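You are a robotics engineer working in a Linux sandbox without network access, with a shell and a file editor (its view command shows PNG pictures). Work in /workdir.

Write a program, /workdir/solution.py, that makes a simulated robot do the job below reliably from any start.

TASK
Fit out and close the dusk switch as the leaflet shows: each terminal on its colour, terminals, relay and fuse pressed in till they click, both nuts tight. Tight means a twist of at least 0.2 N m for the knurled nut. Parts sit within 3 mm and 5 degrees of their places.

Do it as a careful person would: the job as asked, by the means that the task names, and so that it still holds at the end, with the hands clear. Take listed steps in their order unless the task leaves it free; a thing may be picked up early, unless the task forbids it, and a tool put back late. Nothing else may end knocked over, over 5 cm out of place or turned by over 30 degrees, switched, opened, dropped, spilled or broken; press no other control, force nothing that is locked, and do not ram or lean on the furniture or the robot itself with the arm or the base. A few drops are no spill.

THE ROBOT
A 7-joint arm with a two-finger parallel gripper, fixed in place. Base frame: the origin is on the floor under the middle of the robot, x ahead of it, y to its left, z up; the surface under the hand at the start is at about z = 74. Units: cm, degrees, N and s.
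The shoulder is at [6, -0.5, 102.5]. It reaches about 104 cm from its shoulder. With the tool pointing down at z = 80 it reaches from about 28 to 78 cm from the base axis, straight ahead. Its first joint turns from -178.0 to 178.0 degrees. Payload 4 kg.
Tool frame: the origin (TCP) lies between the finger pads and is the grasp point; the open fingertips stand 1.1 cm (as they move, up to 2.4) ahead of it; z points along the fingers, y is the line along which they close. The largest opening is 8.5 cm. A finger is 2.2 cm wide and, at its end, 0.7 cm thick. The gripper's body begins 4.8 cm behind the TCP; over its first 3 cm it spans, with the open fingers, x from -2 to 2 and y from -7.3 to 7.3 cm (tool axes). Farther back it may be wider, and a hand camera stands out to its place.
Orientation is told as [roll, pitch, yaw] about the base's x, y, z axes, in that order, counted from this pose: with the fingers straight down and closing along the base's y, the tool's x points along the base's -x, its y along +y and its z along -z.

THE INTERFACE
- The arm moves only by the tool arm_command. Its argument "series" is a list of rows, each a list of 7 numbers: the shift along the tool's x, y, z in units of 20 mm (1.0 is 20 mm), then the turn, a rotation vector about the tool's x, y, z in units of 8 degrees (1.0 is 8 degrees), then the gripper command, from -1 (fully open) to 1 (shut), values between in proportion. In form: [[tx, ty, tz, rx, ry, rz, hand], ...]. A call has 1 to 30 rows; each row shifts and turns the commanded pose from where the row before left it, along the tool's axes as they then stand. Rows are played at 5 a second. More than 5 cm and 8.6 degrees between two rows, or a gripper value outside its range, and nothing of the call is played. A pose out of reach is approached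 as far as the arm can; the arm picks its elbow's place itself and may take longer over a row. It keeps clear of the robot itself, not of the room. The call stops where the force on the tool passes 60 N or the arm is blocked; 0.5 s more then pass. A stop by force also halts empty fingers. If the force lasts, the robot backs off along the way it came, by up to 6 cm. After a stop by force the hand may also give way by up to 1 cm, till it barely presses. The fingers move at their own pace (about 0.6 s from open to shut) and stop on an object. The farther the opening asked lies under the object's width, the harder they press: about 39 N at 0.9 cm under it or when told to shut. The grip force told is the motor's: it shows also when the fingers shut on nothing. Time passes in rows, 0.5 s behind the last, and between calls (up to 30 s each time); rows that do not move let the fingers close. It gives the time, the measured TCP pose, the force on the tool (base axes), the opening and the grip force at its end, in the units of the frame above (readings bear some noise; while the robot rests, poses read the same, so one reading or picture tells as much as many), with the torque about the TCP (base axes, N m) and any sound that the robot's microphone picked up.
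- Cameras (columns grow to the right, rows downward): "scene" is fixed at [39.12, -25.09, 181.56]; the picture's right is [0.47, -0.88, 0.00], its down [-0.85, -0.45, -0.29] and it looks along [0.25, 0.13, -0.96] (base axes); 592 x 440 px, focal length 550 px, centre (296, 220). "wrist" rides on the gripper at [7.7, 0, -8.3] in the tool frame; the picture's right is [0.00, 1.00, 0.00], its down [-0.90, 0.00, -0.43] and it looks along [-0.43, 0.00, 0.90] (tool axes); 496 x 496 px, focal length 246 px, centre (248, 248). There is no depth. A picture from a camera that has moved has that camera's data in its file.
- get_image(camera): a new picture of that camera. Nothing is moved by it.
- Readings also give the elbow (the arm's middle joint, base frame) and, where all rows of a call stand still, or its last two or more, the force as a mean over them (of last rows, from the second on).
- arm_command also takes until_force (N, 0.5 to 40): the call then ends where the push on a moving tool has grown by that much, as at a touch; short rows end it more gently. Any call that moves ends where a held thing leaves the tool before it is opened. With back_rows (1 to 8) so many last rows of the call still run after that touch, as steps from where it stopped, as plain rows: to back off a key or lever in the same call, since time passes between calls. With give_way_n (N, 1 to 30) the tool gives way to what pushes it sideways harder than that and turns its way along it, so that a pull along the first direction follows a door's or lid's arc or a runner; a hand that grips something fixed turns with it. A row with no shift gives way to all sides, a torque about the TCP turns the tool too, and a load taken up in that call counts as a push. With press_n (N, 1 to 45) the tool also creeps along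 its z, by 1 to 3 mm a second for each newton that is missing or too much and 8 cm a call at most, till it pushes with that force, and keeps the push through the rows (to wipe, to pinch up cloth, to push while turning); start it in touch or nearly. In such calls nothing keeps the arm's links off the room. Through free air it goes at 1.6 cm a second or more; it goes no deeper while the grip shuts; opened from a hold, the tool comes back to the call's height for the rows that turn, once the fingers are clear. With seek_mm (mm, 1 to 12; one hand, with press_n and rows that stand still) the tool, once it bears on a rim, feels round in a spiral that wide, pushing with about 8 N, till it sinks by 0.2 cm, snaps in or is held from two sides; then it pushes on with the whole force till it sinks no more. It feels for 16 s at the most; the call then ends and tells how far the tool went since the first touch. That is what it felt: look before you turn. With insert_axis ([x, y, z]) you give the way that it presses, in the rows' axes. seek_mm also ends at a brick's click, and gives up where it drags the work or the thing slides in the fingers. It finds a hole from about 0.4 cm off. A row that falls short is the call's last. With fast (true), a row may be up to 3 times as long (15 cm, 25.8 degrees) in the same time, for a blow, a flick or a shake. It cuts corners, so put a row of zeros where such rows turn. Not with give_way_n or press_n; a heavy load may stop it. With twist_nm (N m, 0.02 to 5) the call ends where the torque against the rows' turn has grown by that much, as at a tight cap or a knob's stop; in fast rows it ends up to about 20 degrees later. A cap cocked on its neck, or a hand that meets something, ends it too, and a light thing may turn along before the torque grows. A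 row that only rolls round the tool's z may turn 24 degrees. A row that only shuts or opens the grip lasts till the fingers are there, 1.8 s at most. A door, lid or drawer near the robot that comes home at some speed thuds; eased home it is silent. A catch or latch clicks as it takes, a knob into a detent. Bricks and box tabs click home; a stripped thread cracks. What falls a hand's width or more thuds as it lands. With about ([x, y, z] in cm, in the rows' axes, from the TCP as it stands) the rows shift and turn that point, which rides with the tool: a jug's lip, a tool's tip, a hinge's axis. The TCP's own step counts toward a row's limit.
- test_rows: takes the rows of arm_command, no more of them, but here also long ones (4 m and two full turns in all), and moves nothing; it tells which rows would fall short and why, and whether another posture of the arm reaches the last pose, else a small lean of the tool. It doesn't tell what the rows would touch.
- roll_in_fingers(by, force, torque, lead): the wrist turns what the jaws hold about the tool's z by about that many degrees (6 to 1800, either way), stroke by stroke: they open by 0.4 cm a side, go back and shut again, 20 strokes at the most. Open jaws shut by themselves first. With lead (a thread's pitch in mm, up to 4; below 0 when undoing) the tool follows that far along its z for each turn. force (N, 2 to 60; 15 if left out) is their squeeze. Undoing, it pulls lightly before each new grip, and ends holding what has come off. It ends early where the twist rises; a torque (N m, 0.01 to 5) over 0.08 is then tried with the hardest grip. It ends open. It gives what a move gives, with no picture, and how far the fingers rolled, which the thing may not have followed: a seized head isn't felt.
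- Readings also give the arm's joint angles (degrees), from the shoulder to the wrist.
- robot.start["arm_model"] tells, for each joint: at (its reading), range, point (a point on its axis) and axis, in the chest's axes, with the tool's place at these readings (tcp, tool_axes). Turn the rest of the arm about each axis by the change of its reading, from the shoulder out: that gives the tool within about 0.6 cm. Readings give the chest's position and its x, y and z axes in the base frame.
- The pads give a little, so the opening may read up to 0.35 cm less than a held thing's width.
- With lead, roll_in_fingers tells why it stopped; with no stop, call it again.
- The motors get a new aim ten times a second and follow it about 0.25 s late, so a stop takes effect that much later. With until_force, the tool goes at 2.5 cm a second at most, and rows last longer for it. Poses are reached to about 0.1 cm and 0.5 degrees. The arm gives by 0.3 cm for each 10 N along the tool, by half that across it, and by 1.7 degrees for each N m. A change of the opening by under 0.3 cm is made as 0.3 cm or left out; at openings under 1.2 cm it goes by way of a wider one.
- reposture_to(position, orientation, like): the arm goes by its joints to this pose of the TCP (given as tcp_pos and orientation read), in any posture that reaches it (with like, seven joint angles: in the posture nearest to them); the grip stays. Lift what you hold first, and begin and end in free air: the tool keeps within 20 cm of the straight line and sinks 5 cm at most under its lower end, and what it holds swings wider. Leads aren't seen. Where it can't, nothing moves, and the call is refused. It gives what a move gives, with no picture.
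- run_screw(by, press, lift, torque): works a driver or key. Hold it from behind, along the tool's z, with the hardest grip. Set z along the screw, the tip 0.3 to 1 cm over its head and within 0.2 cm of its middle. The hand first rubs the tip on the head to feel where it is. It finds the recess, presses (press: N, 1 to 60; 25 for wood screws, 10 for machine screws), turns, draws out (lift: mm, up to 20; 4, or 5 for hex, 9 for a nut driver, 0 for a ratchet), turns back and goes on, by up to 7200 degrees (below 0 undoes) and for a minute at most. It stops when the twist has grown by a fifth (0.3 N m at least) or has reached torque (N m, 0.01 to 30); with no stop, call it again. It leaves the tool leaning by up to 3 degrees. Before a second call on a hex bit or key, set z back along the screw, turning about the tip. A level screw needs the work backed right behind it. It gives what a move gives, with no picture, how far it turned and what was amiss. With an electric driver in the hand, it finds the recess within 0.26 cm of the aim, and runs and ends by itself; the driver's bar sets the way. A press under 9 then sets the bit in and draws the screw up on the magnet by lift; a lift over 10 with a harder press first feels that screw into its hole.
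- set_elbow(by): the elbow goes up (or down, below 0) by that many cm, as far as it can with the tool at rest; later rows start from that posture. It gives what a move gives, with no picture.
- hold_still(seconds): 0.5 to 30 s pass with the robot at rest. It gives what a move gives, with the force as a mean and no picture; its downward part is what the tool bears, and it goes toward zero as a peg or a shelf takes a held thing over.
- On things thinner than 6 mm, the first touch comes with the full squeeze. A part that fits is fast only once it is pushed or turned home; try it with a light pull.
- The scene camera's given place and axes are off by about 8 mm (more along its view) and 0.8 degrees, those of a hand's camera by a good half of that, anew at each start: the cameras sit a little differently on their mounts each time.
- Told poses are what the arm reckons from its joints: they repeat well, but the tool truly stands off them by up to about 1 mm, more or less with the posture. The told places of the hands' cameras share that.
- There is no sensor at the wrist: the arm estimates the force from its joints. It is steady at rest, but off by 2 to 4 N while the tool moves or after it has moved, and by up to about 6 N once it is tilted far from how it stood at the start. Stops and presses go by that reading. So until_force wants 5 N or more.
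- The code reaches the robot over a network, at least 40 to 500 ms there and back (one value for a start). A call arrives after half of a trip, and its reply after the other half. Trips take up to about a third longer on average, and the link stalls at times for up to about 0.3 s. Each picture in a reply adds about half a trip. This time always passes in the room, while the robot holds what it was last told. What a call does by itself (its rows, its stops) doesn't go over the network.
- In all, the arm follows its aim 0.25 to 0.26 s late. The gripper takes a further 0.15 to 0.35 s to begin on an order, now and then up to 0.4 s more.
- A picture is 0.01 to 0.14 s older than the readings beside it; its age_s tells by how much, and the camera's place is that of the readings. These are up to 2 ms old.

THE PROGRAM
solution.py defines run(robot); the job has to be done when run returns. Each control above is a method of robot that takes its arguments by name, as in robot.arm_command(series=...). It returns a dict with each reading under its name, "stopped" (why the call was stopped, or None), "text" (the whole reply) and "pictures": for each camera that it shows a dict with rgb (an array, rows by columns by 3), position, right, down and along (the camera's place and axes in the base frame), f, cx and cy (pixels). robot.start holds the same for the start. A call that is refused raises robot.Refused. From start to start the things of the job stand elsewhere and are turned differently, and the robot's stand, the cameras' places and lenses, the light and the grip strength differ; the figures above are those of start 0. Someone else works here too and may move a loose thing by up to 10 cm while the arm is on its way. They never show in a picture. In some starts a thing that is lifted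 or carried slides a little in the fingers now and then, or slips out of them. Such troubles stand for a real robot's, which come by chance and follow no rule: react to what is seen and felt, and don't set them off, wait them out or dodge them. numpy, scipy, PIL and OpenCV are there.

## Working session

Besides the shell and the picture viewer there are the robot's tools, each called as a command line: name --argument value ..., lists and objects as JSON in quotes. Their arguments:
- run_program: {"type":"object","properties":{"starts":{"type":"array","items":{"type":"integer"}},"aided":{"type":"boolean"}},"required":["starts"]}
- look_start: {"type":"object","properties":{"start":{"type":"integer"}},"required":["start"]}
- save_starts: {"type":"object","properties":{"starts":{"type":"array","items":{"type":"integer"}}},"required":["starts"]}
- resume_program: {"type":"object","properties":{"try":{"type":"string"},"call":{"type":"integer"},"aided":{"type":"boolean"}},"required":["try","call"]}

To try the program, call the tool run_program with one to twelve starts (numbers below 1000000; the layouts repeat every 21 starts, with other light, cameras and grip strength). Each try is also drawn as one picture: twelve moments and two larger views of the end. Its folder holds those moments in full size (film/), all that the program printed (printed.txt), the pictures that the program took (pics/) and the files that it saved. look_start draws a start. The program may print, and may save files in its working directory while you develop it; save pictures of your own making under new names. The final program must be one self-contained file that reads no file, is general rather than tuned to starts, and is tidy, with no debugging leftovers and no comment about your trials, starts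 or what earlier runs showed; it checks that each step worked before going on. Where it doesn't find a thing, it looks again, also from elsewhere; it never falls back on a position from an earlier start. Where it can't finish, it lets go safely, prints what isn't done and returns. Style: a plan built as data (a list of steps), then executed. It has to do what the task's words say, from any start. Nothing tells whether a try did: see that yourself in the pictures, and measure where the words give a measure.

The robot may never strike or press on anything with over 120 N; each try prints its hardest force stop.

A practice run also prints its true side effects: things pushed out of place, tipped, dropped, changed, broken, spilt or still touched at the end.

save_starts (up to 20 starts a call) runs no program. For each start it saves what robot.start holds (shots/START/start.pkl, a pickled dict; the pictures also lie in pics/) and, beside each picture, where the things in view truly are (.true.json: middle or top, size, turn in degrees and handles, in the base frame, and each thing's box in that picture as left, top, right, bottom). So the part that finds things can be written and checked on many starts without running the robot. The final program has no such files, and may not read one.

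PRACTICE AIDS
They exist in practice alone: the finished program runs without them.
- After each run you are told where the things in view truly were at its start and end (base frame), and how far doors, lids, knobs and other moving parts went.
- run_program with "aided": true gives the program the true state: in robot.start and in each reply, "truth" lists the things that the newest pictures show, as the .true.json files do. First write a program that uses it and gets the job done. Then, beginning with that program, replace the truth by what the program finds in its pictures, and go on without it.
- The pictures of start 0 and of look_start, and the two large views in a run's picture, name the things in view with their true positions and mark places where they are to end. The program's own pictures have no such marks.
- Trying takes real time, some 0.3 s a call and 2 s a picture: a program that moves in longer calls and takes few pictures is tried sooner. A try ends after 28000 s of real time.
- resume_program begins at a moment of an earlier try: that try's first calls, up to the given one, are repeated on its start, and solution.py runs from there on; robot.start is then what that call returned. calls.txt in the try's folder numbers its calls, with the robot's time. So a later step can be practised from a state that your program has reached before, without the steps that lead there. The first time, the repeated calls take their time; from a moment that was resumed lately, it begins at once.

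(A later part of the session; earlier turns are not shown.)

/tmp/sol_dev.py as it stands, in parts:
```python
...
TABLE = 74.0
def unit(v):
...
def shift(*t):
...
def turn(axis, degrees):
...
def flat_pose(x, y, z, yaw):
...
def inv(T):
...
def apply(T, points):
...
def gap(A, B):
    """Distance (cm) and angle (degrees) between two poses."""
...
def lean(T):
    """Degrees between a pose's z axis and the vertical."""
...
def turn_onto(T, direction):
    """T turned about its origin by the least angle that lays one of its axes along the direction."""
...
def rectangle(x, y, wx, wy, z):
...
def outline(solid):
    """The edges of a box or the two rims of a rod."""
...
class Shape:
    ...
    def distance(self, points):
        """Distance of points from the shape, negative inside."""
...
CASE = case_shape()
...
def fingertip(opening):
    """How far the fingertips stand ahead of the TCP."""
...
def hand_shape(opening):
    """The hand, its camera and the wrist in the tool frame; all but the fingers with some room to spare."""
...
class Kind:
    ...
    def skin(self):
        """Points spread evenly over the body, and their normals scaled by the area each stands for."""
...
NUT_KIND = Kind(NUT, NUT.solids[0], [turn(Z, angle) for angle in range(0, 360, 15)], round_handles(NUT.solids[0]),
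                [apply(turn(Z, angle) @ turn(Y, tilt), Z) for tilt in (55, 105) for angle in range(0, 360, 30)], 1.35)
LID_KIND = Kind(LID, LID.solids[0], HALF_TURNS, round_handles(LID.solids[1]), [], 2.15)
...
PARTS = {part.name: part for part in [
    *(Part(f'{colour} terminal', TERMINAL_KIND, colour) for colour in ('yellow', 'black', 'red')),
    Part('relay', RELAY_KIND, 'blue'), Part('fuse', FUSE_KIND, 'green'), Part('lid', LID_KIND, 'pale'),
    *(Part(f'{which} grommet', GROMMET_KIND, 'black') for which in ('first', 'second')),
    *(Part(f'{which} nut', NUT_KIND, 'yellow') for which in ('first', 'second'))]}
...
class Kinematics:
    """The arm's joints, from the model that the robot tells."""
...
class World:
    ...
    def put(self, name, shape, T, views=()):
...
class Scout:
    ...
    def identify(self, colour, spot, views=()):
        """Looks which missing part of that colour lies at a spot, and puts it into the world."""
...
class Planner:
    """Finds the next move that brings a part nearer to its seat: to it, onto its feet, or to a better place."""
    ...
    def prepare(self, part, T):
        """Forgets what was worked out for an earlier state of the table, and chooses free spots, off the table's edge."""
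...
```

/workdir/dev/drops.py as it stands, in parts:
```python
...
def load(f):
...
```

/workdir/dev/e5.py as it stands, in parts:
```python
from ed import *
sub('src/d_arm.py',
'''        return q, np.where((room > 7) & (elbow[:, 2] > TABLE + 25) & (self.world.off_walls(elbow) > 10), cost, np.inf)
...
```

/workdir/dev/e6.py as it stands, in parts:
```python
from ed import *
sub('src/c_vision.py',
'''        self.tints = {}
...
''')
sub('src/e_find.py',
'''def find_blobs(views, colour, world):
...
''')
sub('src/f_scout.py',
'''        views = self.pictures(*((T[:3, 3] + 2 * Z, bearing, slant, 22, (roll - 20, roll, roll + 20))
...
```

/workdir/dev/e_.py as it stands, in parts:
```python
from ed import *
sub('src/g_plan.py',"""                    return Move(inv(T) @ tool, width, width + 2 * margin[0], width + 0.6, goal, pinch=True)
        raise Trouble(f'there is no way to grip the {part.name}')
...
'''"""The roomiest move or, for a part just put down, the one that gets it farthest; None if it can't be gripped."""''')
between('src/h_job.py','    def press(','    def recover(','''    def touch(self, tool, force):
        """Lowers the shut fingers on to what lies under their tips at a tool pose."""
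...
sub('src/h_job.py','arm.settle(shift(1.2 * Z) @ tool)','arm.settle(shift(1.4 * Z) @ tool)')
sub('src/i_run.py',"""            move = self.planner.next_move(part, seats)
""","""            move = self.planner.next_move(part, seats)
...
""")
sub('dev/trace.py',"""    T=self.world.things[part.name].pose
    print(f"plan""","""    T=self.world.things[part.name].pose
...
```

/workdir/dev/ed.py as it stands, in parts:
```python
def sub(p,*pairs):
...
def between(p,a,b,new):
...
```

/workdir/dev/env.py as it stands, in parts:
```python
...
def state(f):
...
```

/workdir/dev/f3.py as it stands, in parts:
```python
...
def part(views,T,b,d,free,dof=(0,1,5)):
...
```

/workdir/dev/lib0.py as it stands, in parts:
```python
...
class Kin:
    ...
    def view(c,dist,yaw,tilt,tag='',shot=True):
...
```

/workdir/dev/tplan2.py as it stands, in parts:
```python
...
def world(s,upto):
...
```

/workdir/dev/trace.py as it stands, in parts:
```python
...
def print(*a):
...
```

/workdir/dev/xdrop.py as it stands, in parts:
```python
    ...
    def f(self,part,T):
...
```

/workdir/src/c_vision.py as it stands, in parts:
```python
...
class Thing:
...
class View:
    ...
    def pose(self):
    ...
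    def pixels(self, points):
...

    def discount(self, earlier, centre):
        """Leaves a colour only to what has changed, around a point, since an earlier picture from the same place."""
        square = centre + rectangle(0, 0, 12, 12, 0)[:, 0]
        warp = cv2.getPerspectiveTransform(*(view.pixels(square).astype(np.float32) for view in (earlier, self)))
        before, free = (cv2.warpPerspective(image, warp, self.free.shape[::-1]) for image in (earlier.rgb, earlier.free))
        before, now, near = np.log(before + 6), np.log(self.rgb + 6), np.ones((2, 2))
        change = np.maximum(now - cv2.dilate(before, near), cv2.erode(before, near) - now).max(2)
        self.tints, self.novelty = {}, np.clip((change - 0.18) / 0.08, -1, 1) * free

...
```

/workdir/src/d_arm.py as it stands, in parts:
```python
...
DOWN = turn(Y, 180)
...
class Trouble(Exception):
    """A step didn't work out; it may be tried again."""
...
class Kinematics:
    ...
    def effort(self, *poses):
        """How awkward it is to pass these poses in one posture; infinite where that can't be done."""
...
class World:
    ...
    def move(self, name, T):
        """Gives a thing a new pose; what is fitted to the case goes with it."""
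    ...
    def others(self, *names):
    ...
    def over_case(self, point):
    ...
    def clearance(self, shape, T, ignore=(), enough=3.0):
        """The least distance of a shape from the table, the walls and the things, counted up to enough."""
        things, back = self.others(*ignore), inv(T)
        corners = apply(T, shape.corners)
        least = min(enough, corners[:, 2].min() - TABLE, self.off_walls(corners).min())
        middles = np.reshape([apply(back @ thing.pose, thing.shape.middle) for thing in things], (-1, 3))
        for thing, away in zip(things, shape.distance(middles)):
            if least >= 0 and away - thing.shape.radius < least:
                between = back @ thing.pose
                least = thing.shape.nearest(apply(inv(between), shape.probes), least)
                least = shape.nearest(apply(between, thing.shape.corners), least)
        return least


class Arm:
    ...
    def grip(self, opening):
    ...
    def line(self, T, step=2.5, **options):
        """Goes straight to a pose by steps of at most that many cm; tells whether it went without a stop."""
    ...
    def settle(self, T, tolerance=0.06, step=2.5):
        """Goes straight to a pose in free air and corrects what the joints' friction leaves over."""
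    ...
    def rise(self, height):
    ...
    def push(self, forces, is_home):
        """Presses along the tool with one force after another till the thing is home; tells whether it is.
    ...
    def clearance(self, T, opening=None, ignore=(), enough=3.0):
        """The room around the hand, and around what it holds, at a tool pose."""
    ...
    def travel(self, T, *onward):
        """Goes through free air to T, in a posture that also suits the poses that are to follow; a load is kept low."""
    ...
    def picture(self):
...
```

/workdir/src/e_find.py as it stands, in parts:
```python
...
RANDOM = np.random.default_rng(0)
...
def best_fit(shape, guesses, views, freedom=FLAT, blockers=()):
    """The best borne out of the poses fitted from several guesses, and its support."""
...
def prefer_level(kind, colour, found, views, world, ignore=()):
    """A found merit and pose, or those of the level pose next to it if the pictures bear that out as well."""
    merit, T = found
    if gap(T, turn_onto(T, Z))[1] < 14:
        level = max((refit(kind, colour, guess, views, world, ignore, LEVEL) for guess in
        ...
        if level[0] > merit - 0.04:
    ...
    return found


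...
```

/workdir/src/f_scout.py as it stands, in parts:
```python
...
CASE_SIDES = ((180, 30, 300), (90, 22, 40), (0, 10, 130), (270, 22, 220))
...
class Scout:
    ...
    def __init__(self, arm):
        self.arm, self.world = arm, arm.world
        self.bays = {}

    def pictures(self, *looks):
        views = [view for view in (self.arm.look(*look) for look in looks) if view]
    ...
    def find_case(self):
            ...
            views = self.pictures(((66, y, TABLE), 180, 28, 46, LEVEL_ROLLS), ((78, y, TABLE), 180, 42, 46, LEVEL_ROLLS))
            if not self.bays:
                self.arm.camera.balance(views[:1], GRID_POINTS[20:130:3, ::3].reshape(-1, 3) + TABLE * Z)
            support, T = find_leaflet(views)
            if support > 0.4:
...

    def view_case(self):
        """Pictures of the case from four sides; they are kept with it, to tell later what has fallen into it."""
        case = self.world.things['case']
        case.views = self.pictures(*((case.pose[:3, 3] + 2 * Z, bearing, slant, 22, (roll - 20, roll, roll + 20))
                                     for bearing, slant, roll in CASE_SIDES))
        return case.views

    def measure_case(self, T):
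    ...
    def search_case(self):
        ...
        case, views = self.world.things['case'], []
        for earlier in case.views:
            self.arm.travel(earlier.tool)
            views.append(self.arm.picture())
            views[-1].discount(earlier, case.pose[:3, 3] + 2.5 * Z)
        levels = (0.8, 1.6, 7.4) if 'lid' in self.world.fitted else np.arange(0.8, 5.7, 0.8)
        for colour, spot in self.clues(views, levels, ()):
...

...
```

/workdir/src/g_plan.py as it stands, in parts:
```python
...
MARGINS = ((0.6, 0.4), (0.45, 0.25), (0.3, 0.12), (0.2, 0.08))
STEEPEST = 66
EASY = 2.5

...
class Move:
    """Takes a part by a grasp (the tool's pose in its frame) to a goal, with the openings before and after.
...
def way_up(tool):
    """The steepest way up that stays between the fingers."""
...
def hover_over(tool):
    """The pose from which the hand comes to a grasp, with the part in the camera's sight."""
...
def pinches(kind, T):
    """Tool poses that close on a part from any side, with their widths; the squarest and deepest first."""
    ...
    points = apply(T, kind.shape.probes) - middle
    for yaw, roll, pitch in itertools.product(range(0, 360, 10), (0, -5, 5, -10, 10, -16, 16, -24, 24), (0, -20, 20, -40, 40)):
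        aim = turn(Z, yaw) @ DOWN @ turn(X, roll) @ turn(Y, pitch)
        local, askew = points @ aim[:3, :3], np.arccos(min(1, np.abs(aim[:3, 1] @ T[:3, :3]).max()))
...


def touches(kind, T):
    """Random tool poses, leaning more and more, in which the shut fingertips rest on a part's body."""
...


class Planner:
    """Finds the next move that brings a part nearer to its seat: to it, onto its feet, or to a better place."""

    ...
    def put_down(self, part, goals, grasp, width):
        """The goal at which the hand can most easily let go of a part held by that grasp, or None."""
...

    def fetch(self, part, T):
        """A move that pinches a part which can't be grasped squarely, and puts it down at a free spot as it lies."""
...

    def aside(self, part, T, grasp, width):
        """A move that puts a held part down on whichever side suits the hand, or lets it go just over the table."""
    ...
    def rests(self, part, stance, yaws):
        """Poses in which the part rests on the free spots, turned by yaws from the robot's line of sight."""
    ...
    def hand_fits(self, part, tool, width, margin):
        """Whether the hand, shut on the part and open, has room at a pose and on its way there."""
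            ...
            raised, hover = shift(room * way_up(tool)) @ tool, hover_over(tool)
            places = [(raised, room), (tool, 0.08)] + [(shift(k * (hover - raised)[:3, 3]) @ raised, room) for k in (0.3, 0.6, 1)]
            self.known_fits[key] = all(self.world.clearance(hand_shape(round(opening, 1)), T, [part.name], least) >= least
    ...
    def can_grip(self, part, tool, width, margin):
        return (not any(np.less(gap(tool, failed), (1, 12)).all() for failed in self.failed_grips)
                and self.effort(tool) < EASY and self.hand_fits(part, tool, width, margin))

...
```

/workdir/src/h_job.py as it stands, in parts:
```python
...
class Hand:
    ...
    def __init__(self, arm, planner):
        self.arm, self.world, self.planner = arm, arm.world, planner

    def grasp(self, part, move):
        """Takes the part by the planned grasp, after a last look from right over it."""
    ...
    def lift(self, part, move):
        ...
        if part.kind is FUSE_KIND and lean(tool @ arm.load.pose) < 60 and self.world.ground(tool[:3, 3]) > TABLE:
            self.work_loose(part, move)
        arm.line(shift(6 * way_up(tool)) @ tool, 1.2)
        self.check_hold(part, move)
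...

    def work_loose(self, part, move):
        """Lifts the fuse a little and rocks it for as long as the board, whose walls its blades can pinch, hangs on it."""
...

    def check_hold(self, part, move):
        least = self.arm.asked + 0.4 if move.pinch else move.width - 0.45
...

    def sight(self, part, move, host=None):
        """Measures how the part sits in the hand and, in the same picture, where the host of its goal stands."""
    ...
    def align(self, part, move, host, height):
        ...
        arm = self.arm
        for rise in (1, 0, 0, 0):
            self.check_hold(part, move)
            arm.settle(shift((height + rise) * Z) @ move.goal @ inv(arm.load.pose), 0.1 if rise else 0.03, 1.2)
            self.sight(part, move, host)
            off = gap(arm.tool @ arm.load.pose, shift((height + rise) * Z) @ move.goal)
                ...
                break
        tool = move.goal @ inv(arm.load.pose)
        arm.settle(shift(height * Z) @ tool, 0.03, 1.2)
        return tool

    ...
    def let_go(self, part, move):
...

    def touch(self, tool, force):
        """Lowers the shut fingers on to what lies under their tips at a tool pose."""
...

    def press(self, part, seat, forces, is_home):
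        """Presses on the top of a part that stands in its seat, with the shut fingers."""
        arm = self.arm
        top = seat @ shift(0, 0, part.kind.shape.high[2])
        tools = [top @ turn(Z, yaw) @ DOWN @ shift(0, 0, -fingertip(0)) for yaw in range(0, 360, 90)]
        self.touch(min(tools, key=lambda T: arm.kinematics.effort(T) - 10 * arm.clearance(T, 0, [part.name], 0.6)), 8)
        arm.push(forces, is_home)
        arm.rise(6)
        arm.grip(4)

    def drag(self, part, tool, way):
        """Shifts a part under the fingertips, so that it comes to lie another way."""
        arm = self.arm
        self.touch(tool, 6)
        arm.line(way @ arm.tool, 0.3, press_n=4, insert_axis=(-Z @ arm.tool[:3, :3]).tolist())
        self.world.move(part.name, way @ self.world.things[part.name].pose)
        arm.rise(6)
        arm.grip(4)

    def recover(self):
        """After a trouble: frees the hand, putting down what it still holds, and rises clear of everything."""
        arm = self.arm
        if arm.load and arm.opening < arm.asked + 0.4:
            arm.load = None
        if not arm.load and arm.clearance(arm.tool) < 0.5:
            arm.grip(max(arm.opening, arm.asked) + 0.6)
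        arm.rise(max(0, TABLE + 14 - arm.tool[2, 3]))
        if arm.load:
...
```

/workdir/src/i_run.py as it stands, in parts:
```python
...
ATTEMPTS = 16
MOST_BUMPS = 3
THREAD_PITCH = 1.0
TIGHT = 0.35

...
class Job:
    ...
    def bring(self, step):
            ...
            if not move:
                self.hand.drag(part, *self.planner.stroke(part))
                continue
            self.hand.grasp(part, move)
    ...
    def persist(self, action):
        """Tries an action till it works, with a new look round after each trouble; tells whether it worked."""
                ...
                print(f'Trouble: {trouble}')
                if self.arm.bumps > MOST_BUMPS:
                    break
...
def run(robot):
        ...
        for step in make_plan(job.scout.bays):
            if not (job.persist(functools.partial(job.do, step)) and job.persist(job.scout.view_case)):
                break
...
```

View /tmp/m.png

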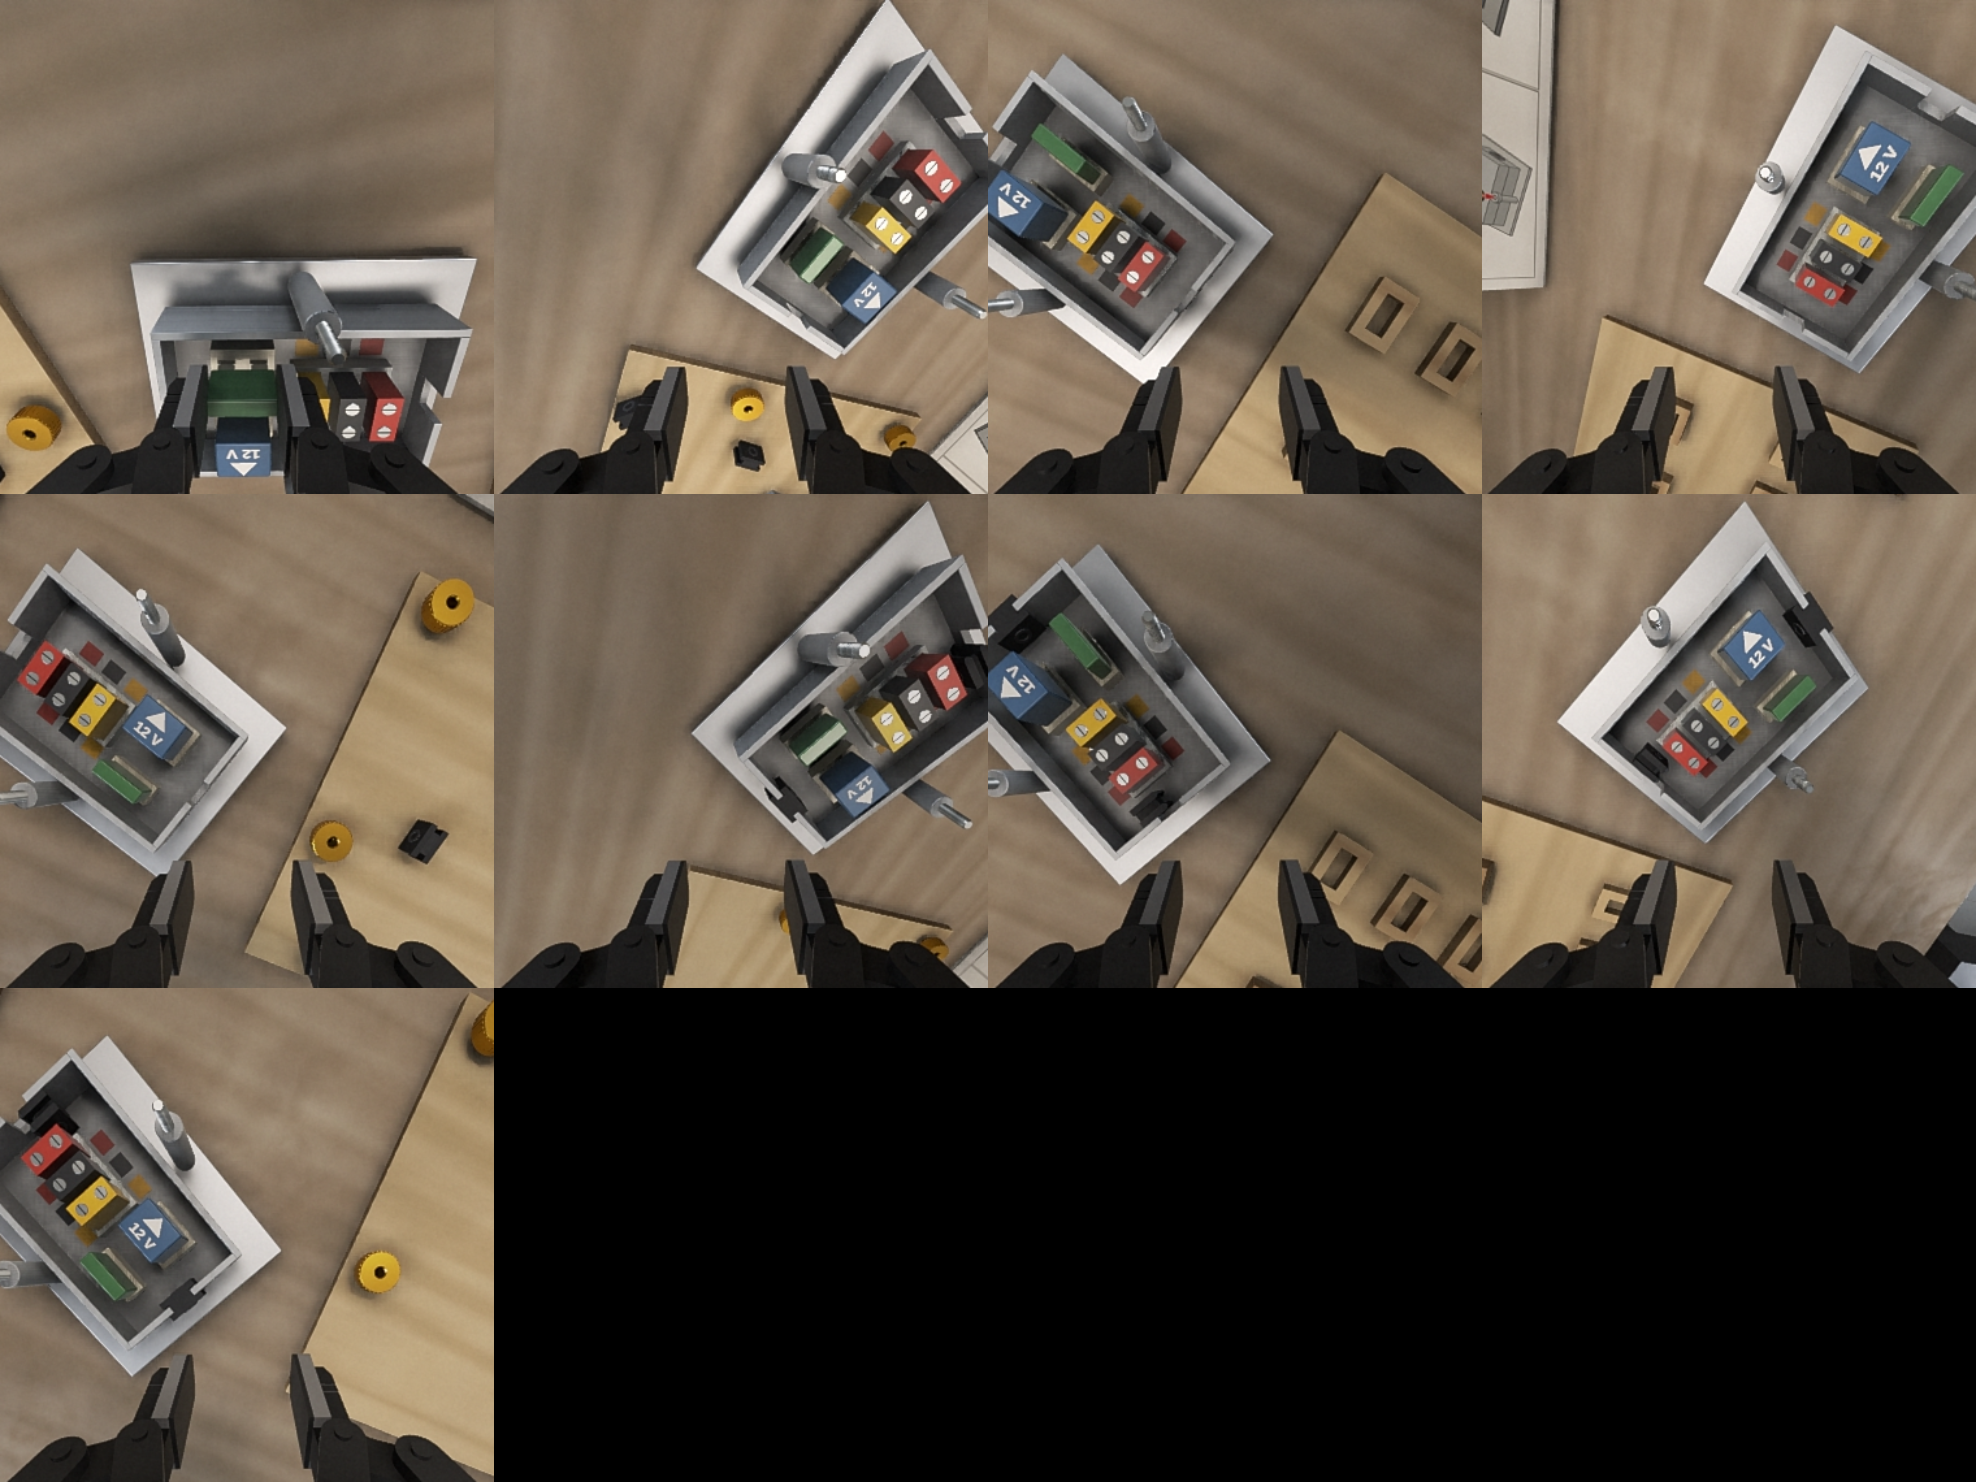

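```bash
cd /workdir/dev; cat > e1.py <<'E'
from ed import *
sub('src/d_arm.py','if least >= 0 and away','if least > -enough / 3 and away')
sub('src/e_find.py','if gap(T, turn_onto(T, Z))[1] < 14:','if gap(T, turn_onto(T, Z))[1] < 30:')
# reference pictures
sub('src/c_vision.py','''    def discount(self, earlier, centre):
        """Leaves a colour only to what has changed, around a point, since an earlier picture from the same place."""
        square = centre + rectangle(0, 0, 12, 12, 0)[:, 0]
        warp = cv2.getPerspectiveTransform(*(view.pixels(square).astype(np.float32) for view in (earlier, self)))
''','''    def discount(self, earlier, then, now):
        """Leaves a colour only to what has changed in the case since a like picture; then and now are its poses."""
        square = rectangle(0, 0, 12, 12, 2.5)[:, 0]
        warp = cv2.getPerspectiveTransform(*np.float32([earlier.pixels(apply(then, square)), self.pixels(apply(now, square))]))
''','''        before, now, near = np.log(before + 6), np.log(self.rgb + 6), np.ones((2, 2))
        change = np.maximum(now - cv2.dilate(before, near), cv2.erode(before, near) - now).max(2)
''','''        before, after, near = np.log(before + 6), np.log(self.rgb + 6), np.ones((2, 2))
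        change = np.maximum(after - cv2.dilate(before, near), cv2.erode(before, near) - after).max(2)
''')
sub('src/f_scout.py','''        self.bays = {}
''','''        self.bays = {}
        self.record = None
''','''        """Pictures of the case from four sides; they are kept with it, to tell later what has fallen into it."""
        case = self.world.things['case']
        case.views = self.pictures(*((case.pose[:3, 3] + 2 * Z, bearing, slant, 22, (roll - 20, roll, roll + 20))
                                     for bearing, slant, roll in CASE_SIDES))
        return case.views
''','''        """Pictures of the case from four sides."""
        middle = self.world.things['case'].pose[:3, 3] + 2 * Z
        return self.pictures(*((middle, bearing, slant, 22, (roll - 20, roll, roll + 20)) for bearing, slant, roll in CASE_SIDES))

    def record_case(self, views=None):
        """Keeps pictures of the case as it is now, to tell later what has fallen into it."""
        self.record = Thing('case', CASE, self.world.things['case'].pose, views or self.view_case())
''','''        if not self.bays:
            bare_table''','''        if not self.bays:
            self.record_case(views)
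            bare_table''','''        for earlier in case.views:
            self.arm.travel(earlier.tool)
            views.append(self.arm.picture())
            views[-1].discount(earlier, case.pose[:3, 3] + 2.5 * Z)
''','''        now = case.pose if np.greater(gap(case.pose, self.record.pose), (0.4, 2)).any() else self.record.pose
        for earlier in self.record.views:
            with contextlib.suppress(NoWay):
                self.arm.travel(now @ inv(self.record.pose) @ earlier.tool)
                views.append(self.arm.picture())
                views[-1].discount(earlier, self.record.pose, now)
''')
sub('src/i_run.py','job.persist(job.scout.view_case)','job.persist(job.scout.record_case)',
'''                self.hand.drag(part, *self.planner.stroke(part))
''','''                self.hand.shove(part, *self.planner.stroke(part))
''','if self.arm.bumps > MOST_BUMPS:','if self.arm.bumps > MOST_BUMPS or self.hand.shoves > MOST_SHOVES:','''MOST_BUMPS = 3
''','''MOST_BUMPS = 3
MOST_SHOVES = 30
''')
s=open('trace.py').read().replace('job.scout.view_case','job.scout.record_case'); open('trace.py','w').write(s)
# planner
between('src/g_plan.py','def touches(kind, T):','class Planner:','''def touch_at_random(kind, T, direction):
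    """A tool pose in which the shut fingertips, coming from above or from a side, just miss a part's body; or None."""
    tips, points = hand_shape(0.0), apply(T, np.r_[kind.skin[0], outline(kind.body)[:, 0]])
    bearing, yaw = RANDOM.uniform(0, 360, 2)
    aim = turn(Z, bearing) @ turn(Y, 30 * RANDOM.uniform() ** 2) @ turn(Z, yaw) @ DOWN @ shift(0, 0, -fingertip(0))
    start = np.r_[T[:2, 3] + RANDOM.uniform(-1.2, 1.2, 2), points[:, 2].max() - RANDOM.uniform(0.3, 1.2)]
    tool = shift(start - 4 * direction) @ aim
    for _ in range(8):
        away = tips.distance(apply(inv(tool), points)).min() - MISS
        tool = shift(away * direction) @ tool
    return tool if abs(away) < 0.03 else None


''')
between('src/g_plan.py','    def fetch(self, part, T):','    def aside(self','''    def tips_are_free(self, part, tools, openings):
        """A quick first test of many tool poses: whether the ends of the fingers are outside of everything."""
        local = np.array([np.c_[np.full(len(tools), x), side * (openings / 2 + y), fingertip(openings)]
                          for x in (-1.1, 0, 1.1) for y in (0, 0.72) for side in (-1, 1)])
        free = np.ones(len(tools), bool)
        for points in np.einsum('nij,knj->kni', tools[:, :3, :3], local) + tools[:, :3, 3]:
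            free &= points[:, 2] > TABLE
            for thing in self.world.others(part.name):
                free[free] = thing.shape.distance(apply(inv(thing.pose), points[free])) > 0
        return free

    def fetch(self, part, T):
        """A move that pinches a part which can't be grasped squarely, and puts it down at a free spot as it lies."""
        goals = self.rests(part, pose(T[:3, :3]), range(0, 360, 30))
        tools, widths = map(np.array, zip(*pinches(part.kind, T)))
        for margins in (MARGINS[1::2], [TIGHTEST]):
            free = self.tips_are_free(part, tools, widths + 2 * margins[-1][0])
            for (tool, width), margin in itertools.product(zip(tools[free], widths[free]), margins):
                if self.can_grip(part, tool, width, margin):
                    goal = self.put_down(part, goals, inv(T) @ tool, width)
                    if goal is not None:
                        return Move(inv(T) @ tool, width, width + 2 * margin[0], width + 0.6, goal, pinch=True)
        return None

    def stroke(self, part):
        """Two tool poses between which the shut fingertips push or drag a part to where it has more room."""
        T, shape = self.world.things[part.name].pose, part.kind.shape
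        homeward = self.world.middle - self.world.things['case'].pose[:3, 3]

        def room(way, rise):
            return self.world.clearance(shape, shift(way + rise * Z) @ T, [part.name])

        def merit(way):
            """Level ways count more than those on which the part has to ride up or tip, and might take the case along."""
            is_level_way = all(room(k * way, 0.2) > 0 for k in (0.25, 0.5, 1))
            room_gained = room(way, 0.8 + 0.6 * np.linalg.norm(way)) - room(0 * way, 0.8 + 0.6 * np.linalg.norm(way))
            return 0.4 * is_level_way + room_gained + 0.15 * way @ homeward + 0.2 * RANDOM.normal()

        ways = [apply(turn(Z, bearing), length * X) for length in (0.7, 1.3, 2) for bearing in range(0, 360, 15)]
        ways = [way for way in ways if all(room(k * way, 0.2 + k * np.linalg.norm(way)) > 0 for k in (0.25, 0.5, 1))]
        for way in sorted(ways, key=merit, reverse=True):
            for direction in [unit(way)] * 150 + [-Z] * 60:
                tool = touch_at_random(part.kind, T, direction)
                if tool is not None:
                    start = shift(2 * MISS * direction * Z) @ tool
                    end = shift(way + MISS * direction * (1, 1, 0)) @ start
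                    if all(self.can_grip(part, shift(k * (end - start)[:3, 3]) @ start, 0, MARGINS[3]) for k in (0, 1, 0.5)):
                        return start, end
        raise Trouble(f'there is no way to grip the {part.name}')

''')
sub('src/g_plan.py','''STEEPEST = 66
''','''TIGHTEST = (0.12, 0.04)
MISS = 0.15
STEEPEST = 66
''','(tool, 0.08)]','(tool, min(room, 0.08))]','''                and self.effort(tool) < EASY and self.hand_fits(part, tool, width, margin))''','''                and self.hand_fits(part, tool, width, margin) and self.effort(tool) < EASY)''')
between('src/h_job.py','    def touch(self, tool, force):','    def recover(self):','''    def press(self, part, seat, forces, is_home):
        """Presses on the top of a part that stands in its seat, with the shut fingers."""
        arm = self.arm
        top = seat @ shift(0, 0, part.kind.shape.high[2])
        tools = [top @ turn(Z, yaw) @ DOWN @ shift(0, 0, -fingertip(0)) for yaw in range(0, 360, 90)]
        tool = min(tools, key=lambda T: arm.kinematics.effort(T) - 10 * arm.clearance(T, 0, [part.name], 0.6))
        arm.travel(shift(6 * Z) @ tool, tool)
        arm.grip(0)
        arm.settle(shift(1.4 * Z) @ tool)
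        arm.line(shift(-0.4 * Z) @ tool, 0.2, until_force=8)
        arm.push(forces, is_home)
        arm.rise(6)
        arm.grip(4)

    def shove(self, part, start, end):
        """Shifts a part with the shut fingertips, so that it comes to lie another way."""
        arm = self.arm
        self.shoves += 1
        arm.travel(shift(3 * Z) @ hover_over(start), start)
        arm.grip(0)
        arm.settle(hover_over(start))
        arm.line(start, 0.25, until_force=9)
        arm.line(end @ inv(start) @ arm.tool, 0.2, until_force=8)
        arm.line(shift(3 * Z) @ hover_over(arm.tool), 1.0)
        arm.grip(4)

''')
sub('src/h_job.py','''        self.arm, self.world, self.planner = arm, arm.world, planner
''','''        self.arm, self.world, self.planner = arm, arm.world, planner
        self.shoves = 0
''','''        for rise in (1, 0, 0, 0):
            self.check_hold(part, move)
''','''        for rise in (1, 0, 0, 0):
            self.check_hold(part, move)
            self.check_room(part, move)
''','''                break
        tool = move.goal @ inv(arm.load.pose)
''','''                break
        self.check_room(part, move)
        tool = move.goal @ inv(arm.load.pose)
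''','''    def sight(self, part, move, host=None):''','''    def check_room(self, part, move):
        """Makes sure that the part hasn't slid or turned in the fingers so far that they would strike at its goal."""
        tool = move.goal @ inv(self.arm.load.pose)
        if self.world.clearance(hand_shape(round(self.arm.opening, 1)), tool, [part.name]) < -0.25:
            raise Trouble(f'the {part.name} has shifted too far in the fingers')

    def sight(self, part, move, host=None):''','''            self.work_loose(part, move)
''','''            self.work_loose(part, move, self.world.things['electrics board'], (12, -12, 12, -12, 0))
        elif move.pinch and self.world.over_case(tool[:3, 3]):
            self.work_loose(part, move, self.world.things['case'], ())
''')
between('src/h_job.py','    def work_loose(self','    def check_hold(','''    def work_loose(self, part, move, host, angles):
        """Lifts a part a little and rocks it for as long as its host, whose walls can pinch it, hangs on it."""
        arm = self.arm
        gripped, foot = arm.tool, arm.tool @ arm.load.pose @ shift(0, 0, part.kind.shape.low[2] + 0.5)
        lifted = shift(1.6 * way_up(gripped))
        arm.line(lifted @ gripped, 0.4)
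        for _ in range(5 if angles else 1):
            support, T = best_fit(host.shape, [host.pose], [arm.picture()], blockers=self.world.others(host.name))
            if support > 0.45:
                self.world.move(host.name, T)
                return
            for angle in angles:
                arm.line(lifted @ foot @ turn(X, angle) @ inv(foot) @ gripped)
        arm.line(gripped, 0.4, until_force=8)
        self.let_go(part, move)
        raise Trouble(f'the {part.name} is stuck to the {host.name}')

''')
E
python3 e1.py; cat ed.py; cat tstroke.py
```

```text
def sub(p,*pairs):
    p='/workdir/'+p; s=open(p).read()
    for a,b in zip(pairs[::2],pairs[1::2]):
        assert s.count(a)==1,(p,a,s.count(a)); s=s.replace(a,b)
    open(p,'w').write(s)
def between(p,a,b,new):
    p='/workdir/'+p; s=open(p).read(); assert s.count(a)==1,(a,s.count(a)); i=s.index(a); j=s.index(b,i+1) if b else len(s)
    open(p,'w').write(s[:i]+new+s[j:])
from insp import *
class A: pass
for run,st,name,n,tr in(('11',771,'fuse',895,(59.7,-9.2,76.9)),('19',994,'second grommet',1164,(60.6,-26.9,76.6))):
    s,cam,w=state(f'../runs/024_start{run}/state_{st}.pkl'); w.things.pop(name); p=PARTS[name]
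    F,P=wrist(f'../runs/024_start{run}'); views=[pic(f,cam,4.0) for f in F[-2:]]
    if run!=sys.argv[1]: continue
    T=pickle.load(open('/tmp/T11.pkl','rb')) if run=='11' else w.things['case'].pose@flat_pose(-5.58,-.15,2.6,179.7)
    a=A(); a.world=w; a.kinematics=Kinematics(s['start'],w); pl=Planner(a); C=inv(w.things['case'].pose)
    for k in range(5):
        w.put(name,p.kind.shape,T); pl.prepare(p,T); t0=time.time()
        mv=pl.fetch(p,T)
        if mv: print('  grip',mv.width,lean(T@mv.grasp@DOWN)); break
        t1=time.time()
        try: tool,way=pl.stroke(p)
        except Trouble: print('  NONE',time.time()-t1); break
        print('  at',(C@T)[:3,3],'tip',apply(C@tool,fingertip(0)*Z),'lean %d'%lean(tool@DOWN),'way',C[:3,:3]@way[:3,3],'%.0f %.0fs'%(t1-t0,time.time()-t1),flush=True); T=way@T
        while w.clearance(p.kind.shape,T,[name])<-.05: T=shift(.05*Z)@T
```

```bash
cd /workdir/dev; cat > e1.py <<'E'
from ed import *
sub('src/h_job.py','''        elif move.pinch and self.world.over_case(tool[:3, 3]):''','''        elif move.pinch and part.kind not in (LID_KIND, NUT_KIND) and self.world.over_case(tool[:3, 3]):''',
'''        """Shifts a part with the shut fingertips, so that it comes to lie another way."""
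        arm = self.arm
''','''        """Shifts a part with the shut fingertips, so that it comes to lie another way; tells about where."""
        arm = self.arm
''','''        arm.line(shift(3 * Z) @ hover_over(arm.tool), 1.0)
        arm.grip(4)
''','''        arm.line(shift(3 * Z) @ hover_over(arm.tool), 1.0)
        arm.grip(4)
        return (self.world.things.pop(part.name).pose + (end - start) / 2)[:3, 3]
''')
sub('src/i_run.py','''                self.hand.shove(part, *self.planner.stroke(part))
''','''                self.scout.identify(part.colour, self.hand.shove(part, *self.planner.stroke(part)))
''')
E
python3 e1.py; cat > tstroke.py <<'E'
from insp import *
class A: pass
import re
for run,name,T0 in(('51','fuse',shift(5.23,-1.7,2.98)@turn(Z,90)@turn(Y,90)),('51','fuse',shift(5.23,-1.7,2.98)@turn(Z,90)@turn(Y,-90)),('19','second grommet',flat_pose(-5.75,-.1,2.58,179.7)),('19','second grommet',flat_pose(-5.8,.33,2.58,5))):
    S_=sorted(glob.glob(f'../runs/026_start{run}/state_*.pkl'),key=lambda f:int(f.split('_')[-1][:-4]))
    s,cam,w=state(S_[-1]); w.things.pop(name,None); p=PARTS[name]; print(run,list(s['fitted']))
    if name=='fuse': T0=shift(5.23,-1.7,3.03)@pose(np.array([Z,X,Y]).T)@turn(X,180*(T0[2,0]>0))
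    T=w.things['case'].pose@T0
    a=A(); a.world=w; a.kinematics=Kinematics(s['start'],w); pl=Planner(a); C=inv(w.things['case'].pose)
    w.put(name,p.kind.shape,T); pl.prepare(p,T); t0=time.time(); print(' clear',w.clearance(p.kind.shape,T,[name]))
    mv=pl.fetch(p,T)
    if mv: print('  grip',mv.width,mv.opening,lean(T@mv.grasp@DOWN),'tip',apply(C@T@mv.grasp,fingertip(mv.width)*Z))
    print('  fetch %.0fs'%(time.time()-t0))
    for k in range(5):
        t1=time.time()
        try: a_,b_=pl.stroke(p)
        except Trouble: print('  NONE',time.time()-t1); break
        print('  at',(C@T)[:3,3],'tip',apply(C@a_,fingertip(0)*Z),'lean %d'%lean(a_@DOWN),'way',C[:3,:3]@(b_-a_)[:3,3],'%.0fs'%(time.time()-t1),flush=True)
E
timeout 550 python3 tstroke.py
```

```text
51 ['black terminal', 'red terminal', 'yellow terminal', 'relay']
 clear -1.9984014443252818e-14
  grip 1.007030463862747 1.907030463862747 5.263014220319208e-06 tip [ 5.23 -1.7   4.16]
  fetch 1s
  at [ 5.23 -1.7   3.03] tip [ 4.42 -3.6   4.13] lean 0 way [0.35 0.78 0.  ] 0s
  at [ 5.23 -1.7   3.03] tip [ 6.29 -4.08  4.16] lean 1 way [0.23 1.43 0.  ] 0s
  at [ 5.23 -1.7   3.03] tip [ 4.   -3.5   4.05] lean 18 way [0.69 0.5  0.  ] 0s
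  at [ 5.23 -1.7   3.03] tip [ 3.45 -2.04  3.46] lean 15 way [0.54 0.66 0.  ] 0s
  at [ 5.23 -1.7   3.03] tip [ 4.53 -4.    4.15] lean 0 way [0.23 1.43 0.  ] 0s
51 ['black terminal', 'red terminal', 'yellow terminal', 'relay']
 clear -1.9984014443252818e-14
  grip 1.007030463862747 1.907030463862747 5.263014220319208e-06 tip [ 5.23 -1.7   4.16]
  fetch 1s
  at [ 5.23 -1.7   3.03] tip [ 3.54 -1.93  4.15] lean 0 way [0.54 0.66 0.  ] 0s
  at [ 5.23 -1.7   3.03] tip [ 4.35 -1.47  4.32] lean 0 way [ 0.25 -0.65  0.  ] 1s
  at [ 5.23 -1.7   3.03] tip [ 3.87 -3.16  4.11] lean 0 way [0.35 0.78 0.  ] 0s
  at [ 5.23 -1.7   3.03] tip [ 3.47 -1.24  4.15] lean 7 way [ 0.5  -0.69  0.  ] 0s
  at [ 5.23 -1.7   3.03] tip [ 3.48 -1.3   3.41] lean 3 way [ 0.5  -0.69  0.  ] 1s
19 ['black terminal', 'red terminal', 'yellow terminal', 'relay', 'fuse', 'first grommet']
 clear -4.374278717023117e-14
  fetch 5s
  at [-5.75 -0.1   2.58] tip [-6.24  0.29  3.99] lean 28 way [ 0.01 -1.3   0.  ] 5s
  NONE 11.733001708984375
19 ['black terminal', 'red terminal', 'yellow terminal', 'relay', 'fuse', 'first grommet']
 clear -4.3520742565306136e-14
  grip 2.108056664142165 2.348056664142165 20.00000000000124 tip [-6.33  1.41  2.34]
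  fetch 5s
  NONE 9.6080322265625
```

```bash
cd /workdir; python3 - <<'E'
import cv2,numpy as np
r='/workdir/runs/026_start51/'
cv2.imwrite('/tmp/m.png',cv2.resize(np.vstack([cv2.imread(r+f) for f in ('in_1179.png','in_1264.png')]),None,fx=1.6,fy=1.6))
E
```

```text
(no output)
```

View /tmp/m.png

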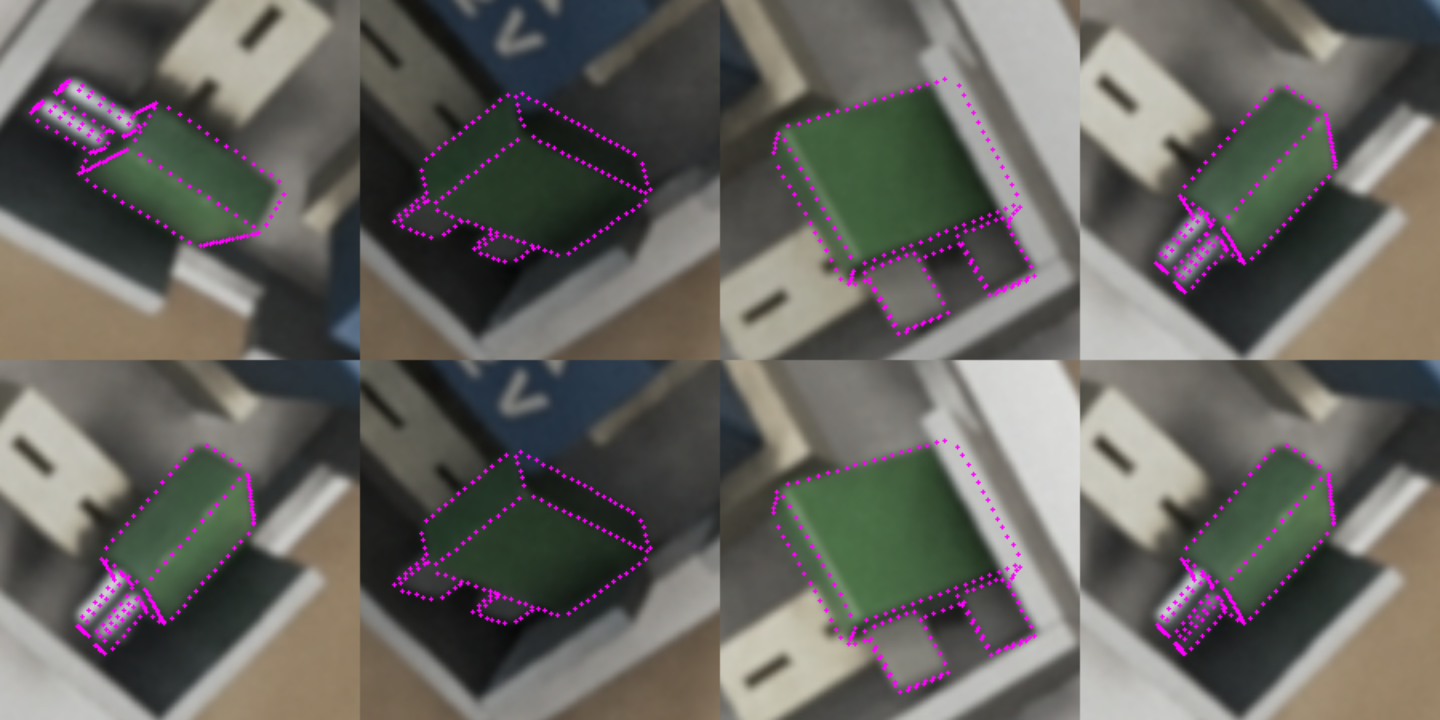

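```bash
cd /workdir/dev; cat > e1.py <<'E'
from ed import *
sub('src/g_plan.py','''    for yaw, roll, pitch in itertools.product(range(0, 360, 10), (0, -5, 5, -10, 10, -16, 16, -24, 24), (0, -20, 20, -40, 40)):
''','''    rolls = [sign * angle for angle in (5, 10, 16, 24, 33, 43) for sign in (-1, 1)]
    for yaw, roll, pitch in itertools.product(range(0, 360, 10), (0, *rolls), (0, -20, 20, -40, 40)):
''','start, 0, MARGINS[3]) for k','start, 0, (0, 0.06)) for k')
E
python3 e1.py; python3 - <<'E'
s=open('tstroke.py').read()
s=s.replace("T0=shift(5.23,-1.7,3.03)@pose(np.array([Z,X,Y]).T)@turn(X,180*(T0[2,0]>0))","T0=shift(5.23,-1.7+.7*(T0[2,0]>0),2.92)@turn(Y,-45)@pose(np.array([Z,X,Y]).T)")
s=s.replace("if mv: print('  grip',mv.width,mv.opening,","if mv: print('  grip',mv.width,mv.opening,'closing',(C@T@mv.grasp)[:3,1],")
open('tstroke.py','w').write(s)
E
timeout 550 python3 tstroke.py
```

```text
51 ['black terminal', 'red terminal', 'yellow terminal', 'relay']
 clear 0.008316920898931768
  fetch 4s
  at [ 5.23 -1.7   2.92] tip [ 4.8  -2.77  4.04] lean 11 way [-0.25  0.65  0.  ] 1s
  at [ 5.23 -1.7   2.92] tip [ 4.83 -2.51  4.04] lean 5 way [-0.64  0.29  0.  ] 1s
  at [ 5.23 -1.7   2.92] tip [ 4.61 -2.82  4.08] lean 0 way [-0.25  0.65  0.  ] 1s
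  at [ 5.23 -1.7   2.92] tip [ 4.97 -3.27  4.17] lean 8 way [-0.25  0.65  0.  ] 1s
  at [ 5.23 -1.7   2.92] tip [ 5.73 -2.19  4.06] lean 7 way [-0.54  0.44  0.  ] 1s
51 ['black terminal', 'red terminal', 'yellow terminal', 'relay']
 clear 0.008316920898926883
  fetch 3s
  at [ 5.23 -1.    2.92] tip [5.71 0.1  4.2 ] lean 10 way [-0.11 -0.69  0.  ] 1s
  at [ 5.23 -1.    2.92] tip [ 4.69 -1.14  4.12] lean 3 way [-0.11 -0.69  0.  ] 1s
  at [ 5.23 -1.    2.92] tip [ 5.41 -1.13  4.06] lean 0 way [-0.11 -0.69  0.  ] 1s
  at [ 5.23 -1.    2.92] tip [ 5.41 -1.83  4.47] lean 22 way [-0.44 -0.54  0.  ] 1s
  at [ 5.23 -1.    2.92] tip [ 5.76 -1.87  4.09] lean 0 way [-0.29 -0.64  0.  ] 1s
19 ['black terminal', 'red terminal', 'yellow terminal', 'relay', 'fuse', 'first grommet']
 clear -4.374278717023117e-14
  fetch 6s
  NONE 11.844748258590698
19 ['black terminal', 'red terminal', 'yellow terminal', 'relay', 'fuse', 'first grommet']
 clear -4.3520742565306136e-14
  grip 2.108056664142165 2.348056664142165 closing [0.82 0.58 0.  ] 20.00000000000124 tip [-6.33  1.41  2.34]
  fetch 5s
  at [-5.8   0.33  2.58] tip [-5.29 -0.75  3.6 ] lean 14 way [ 0.  -0.7  0. ] 2s
  at [-5.8   0.33  2.58] tip [-5.43 -0.32  3.74] lean 16 way [ 0.01 -1.3   0.  ] 2s
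  at [-5.8   0.33  2.58] tip [-5.63  0.53  3.7 ] lean 17 way [ 0.01 -2.    0.  ] 1s
  at [-5.8   0.33  2.58] tip [-5.49  1.26  3.94] lean 28 way [ 0.01 -2.    0.  ] 4s
  at [-5.8   0.33  2.58] tip [-5.59  0.66  3.97] lean 27 way [ 0.35 -1.25  0.  ] 1s
```

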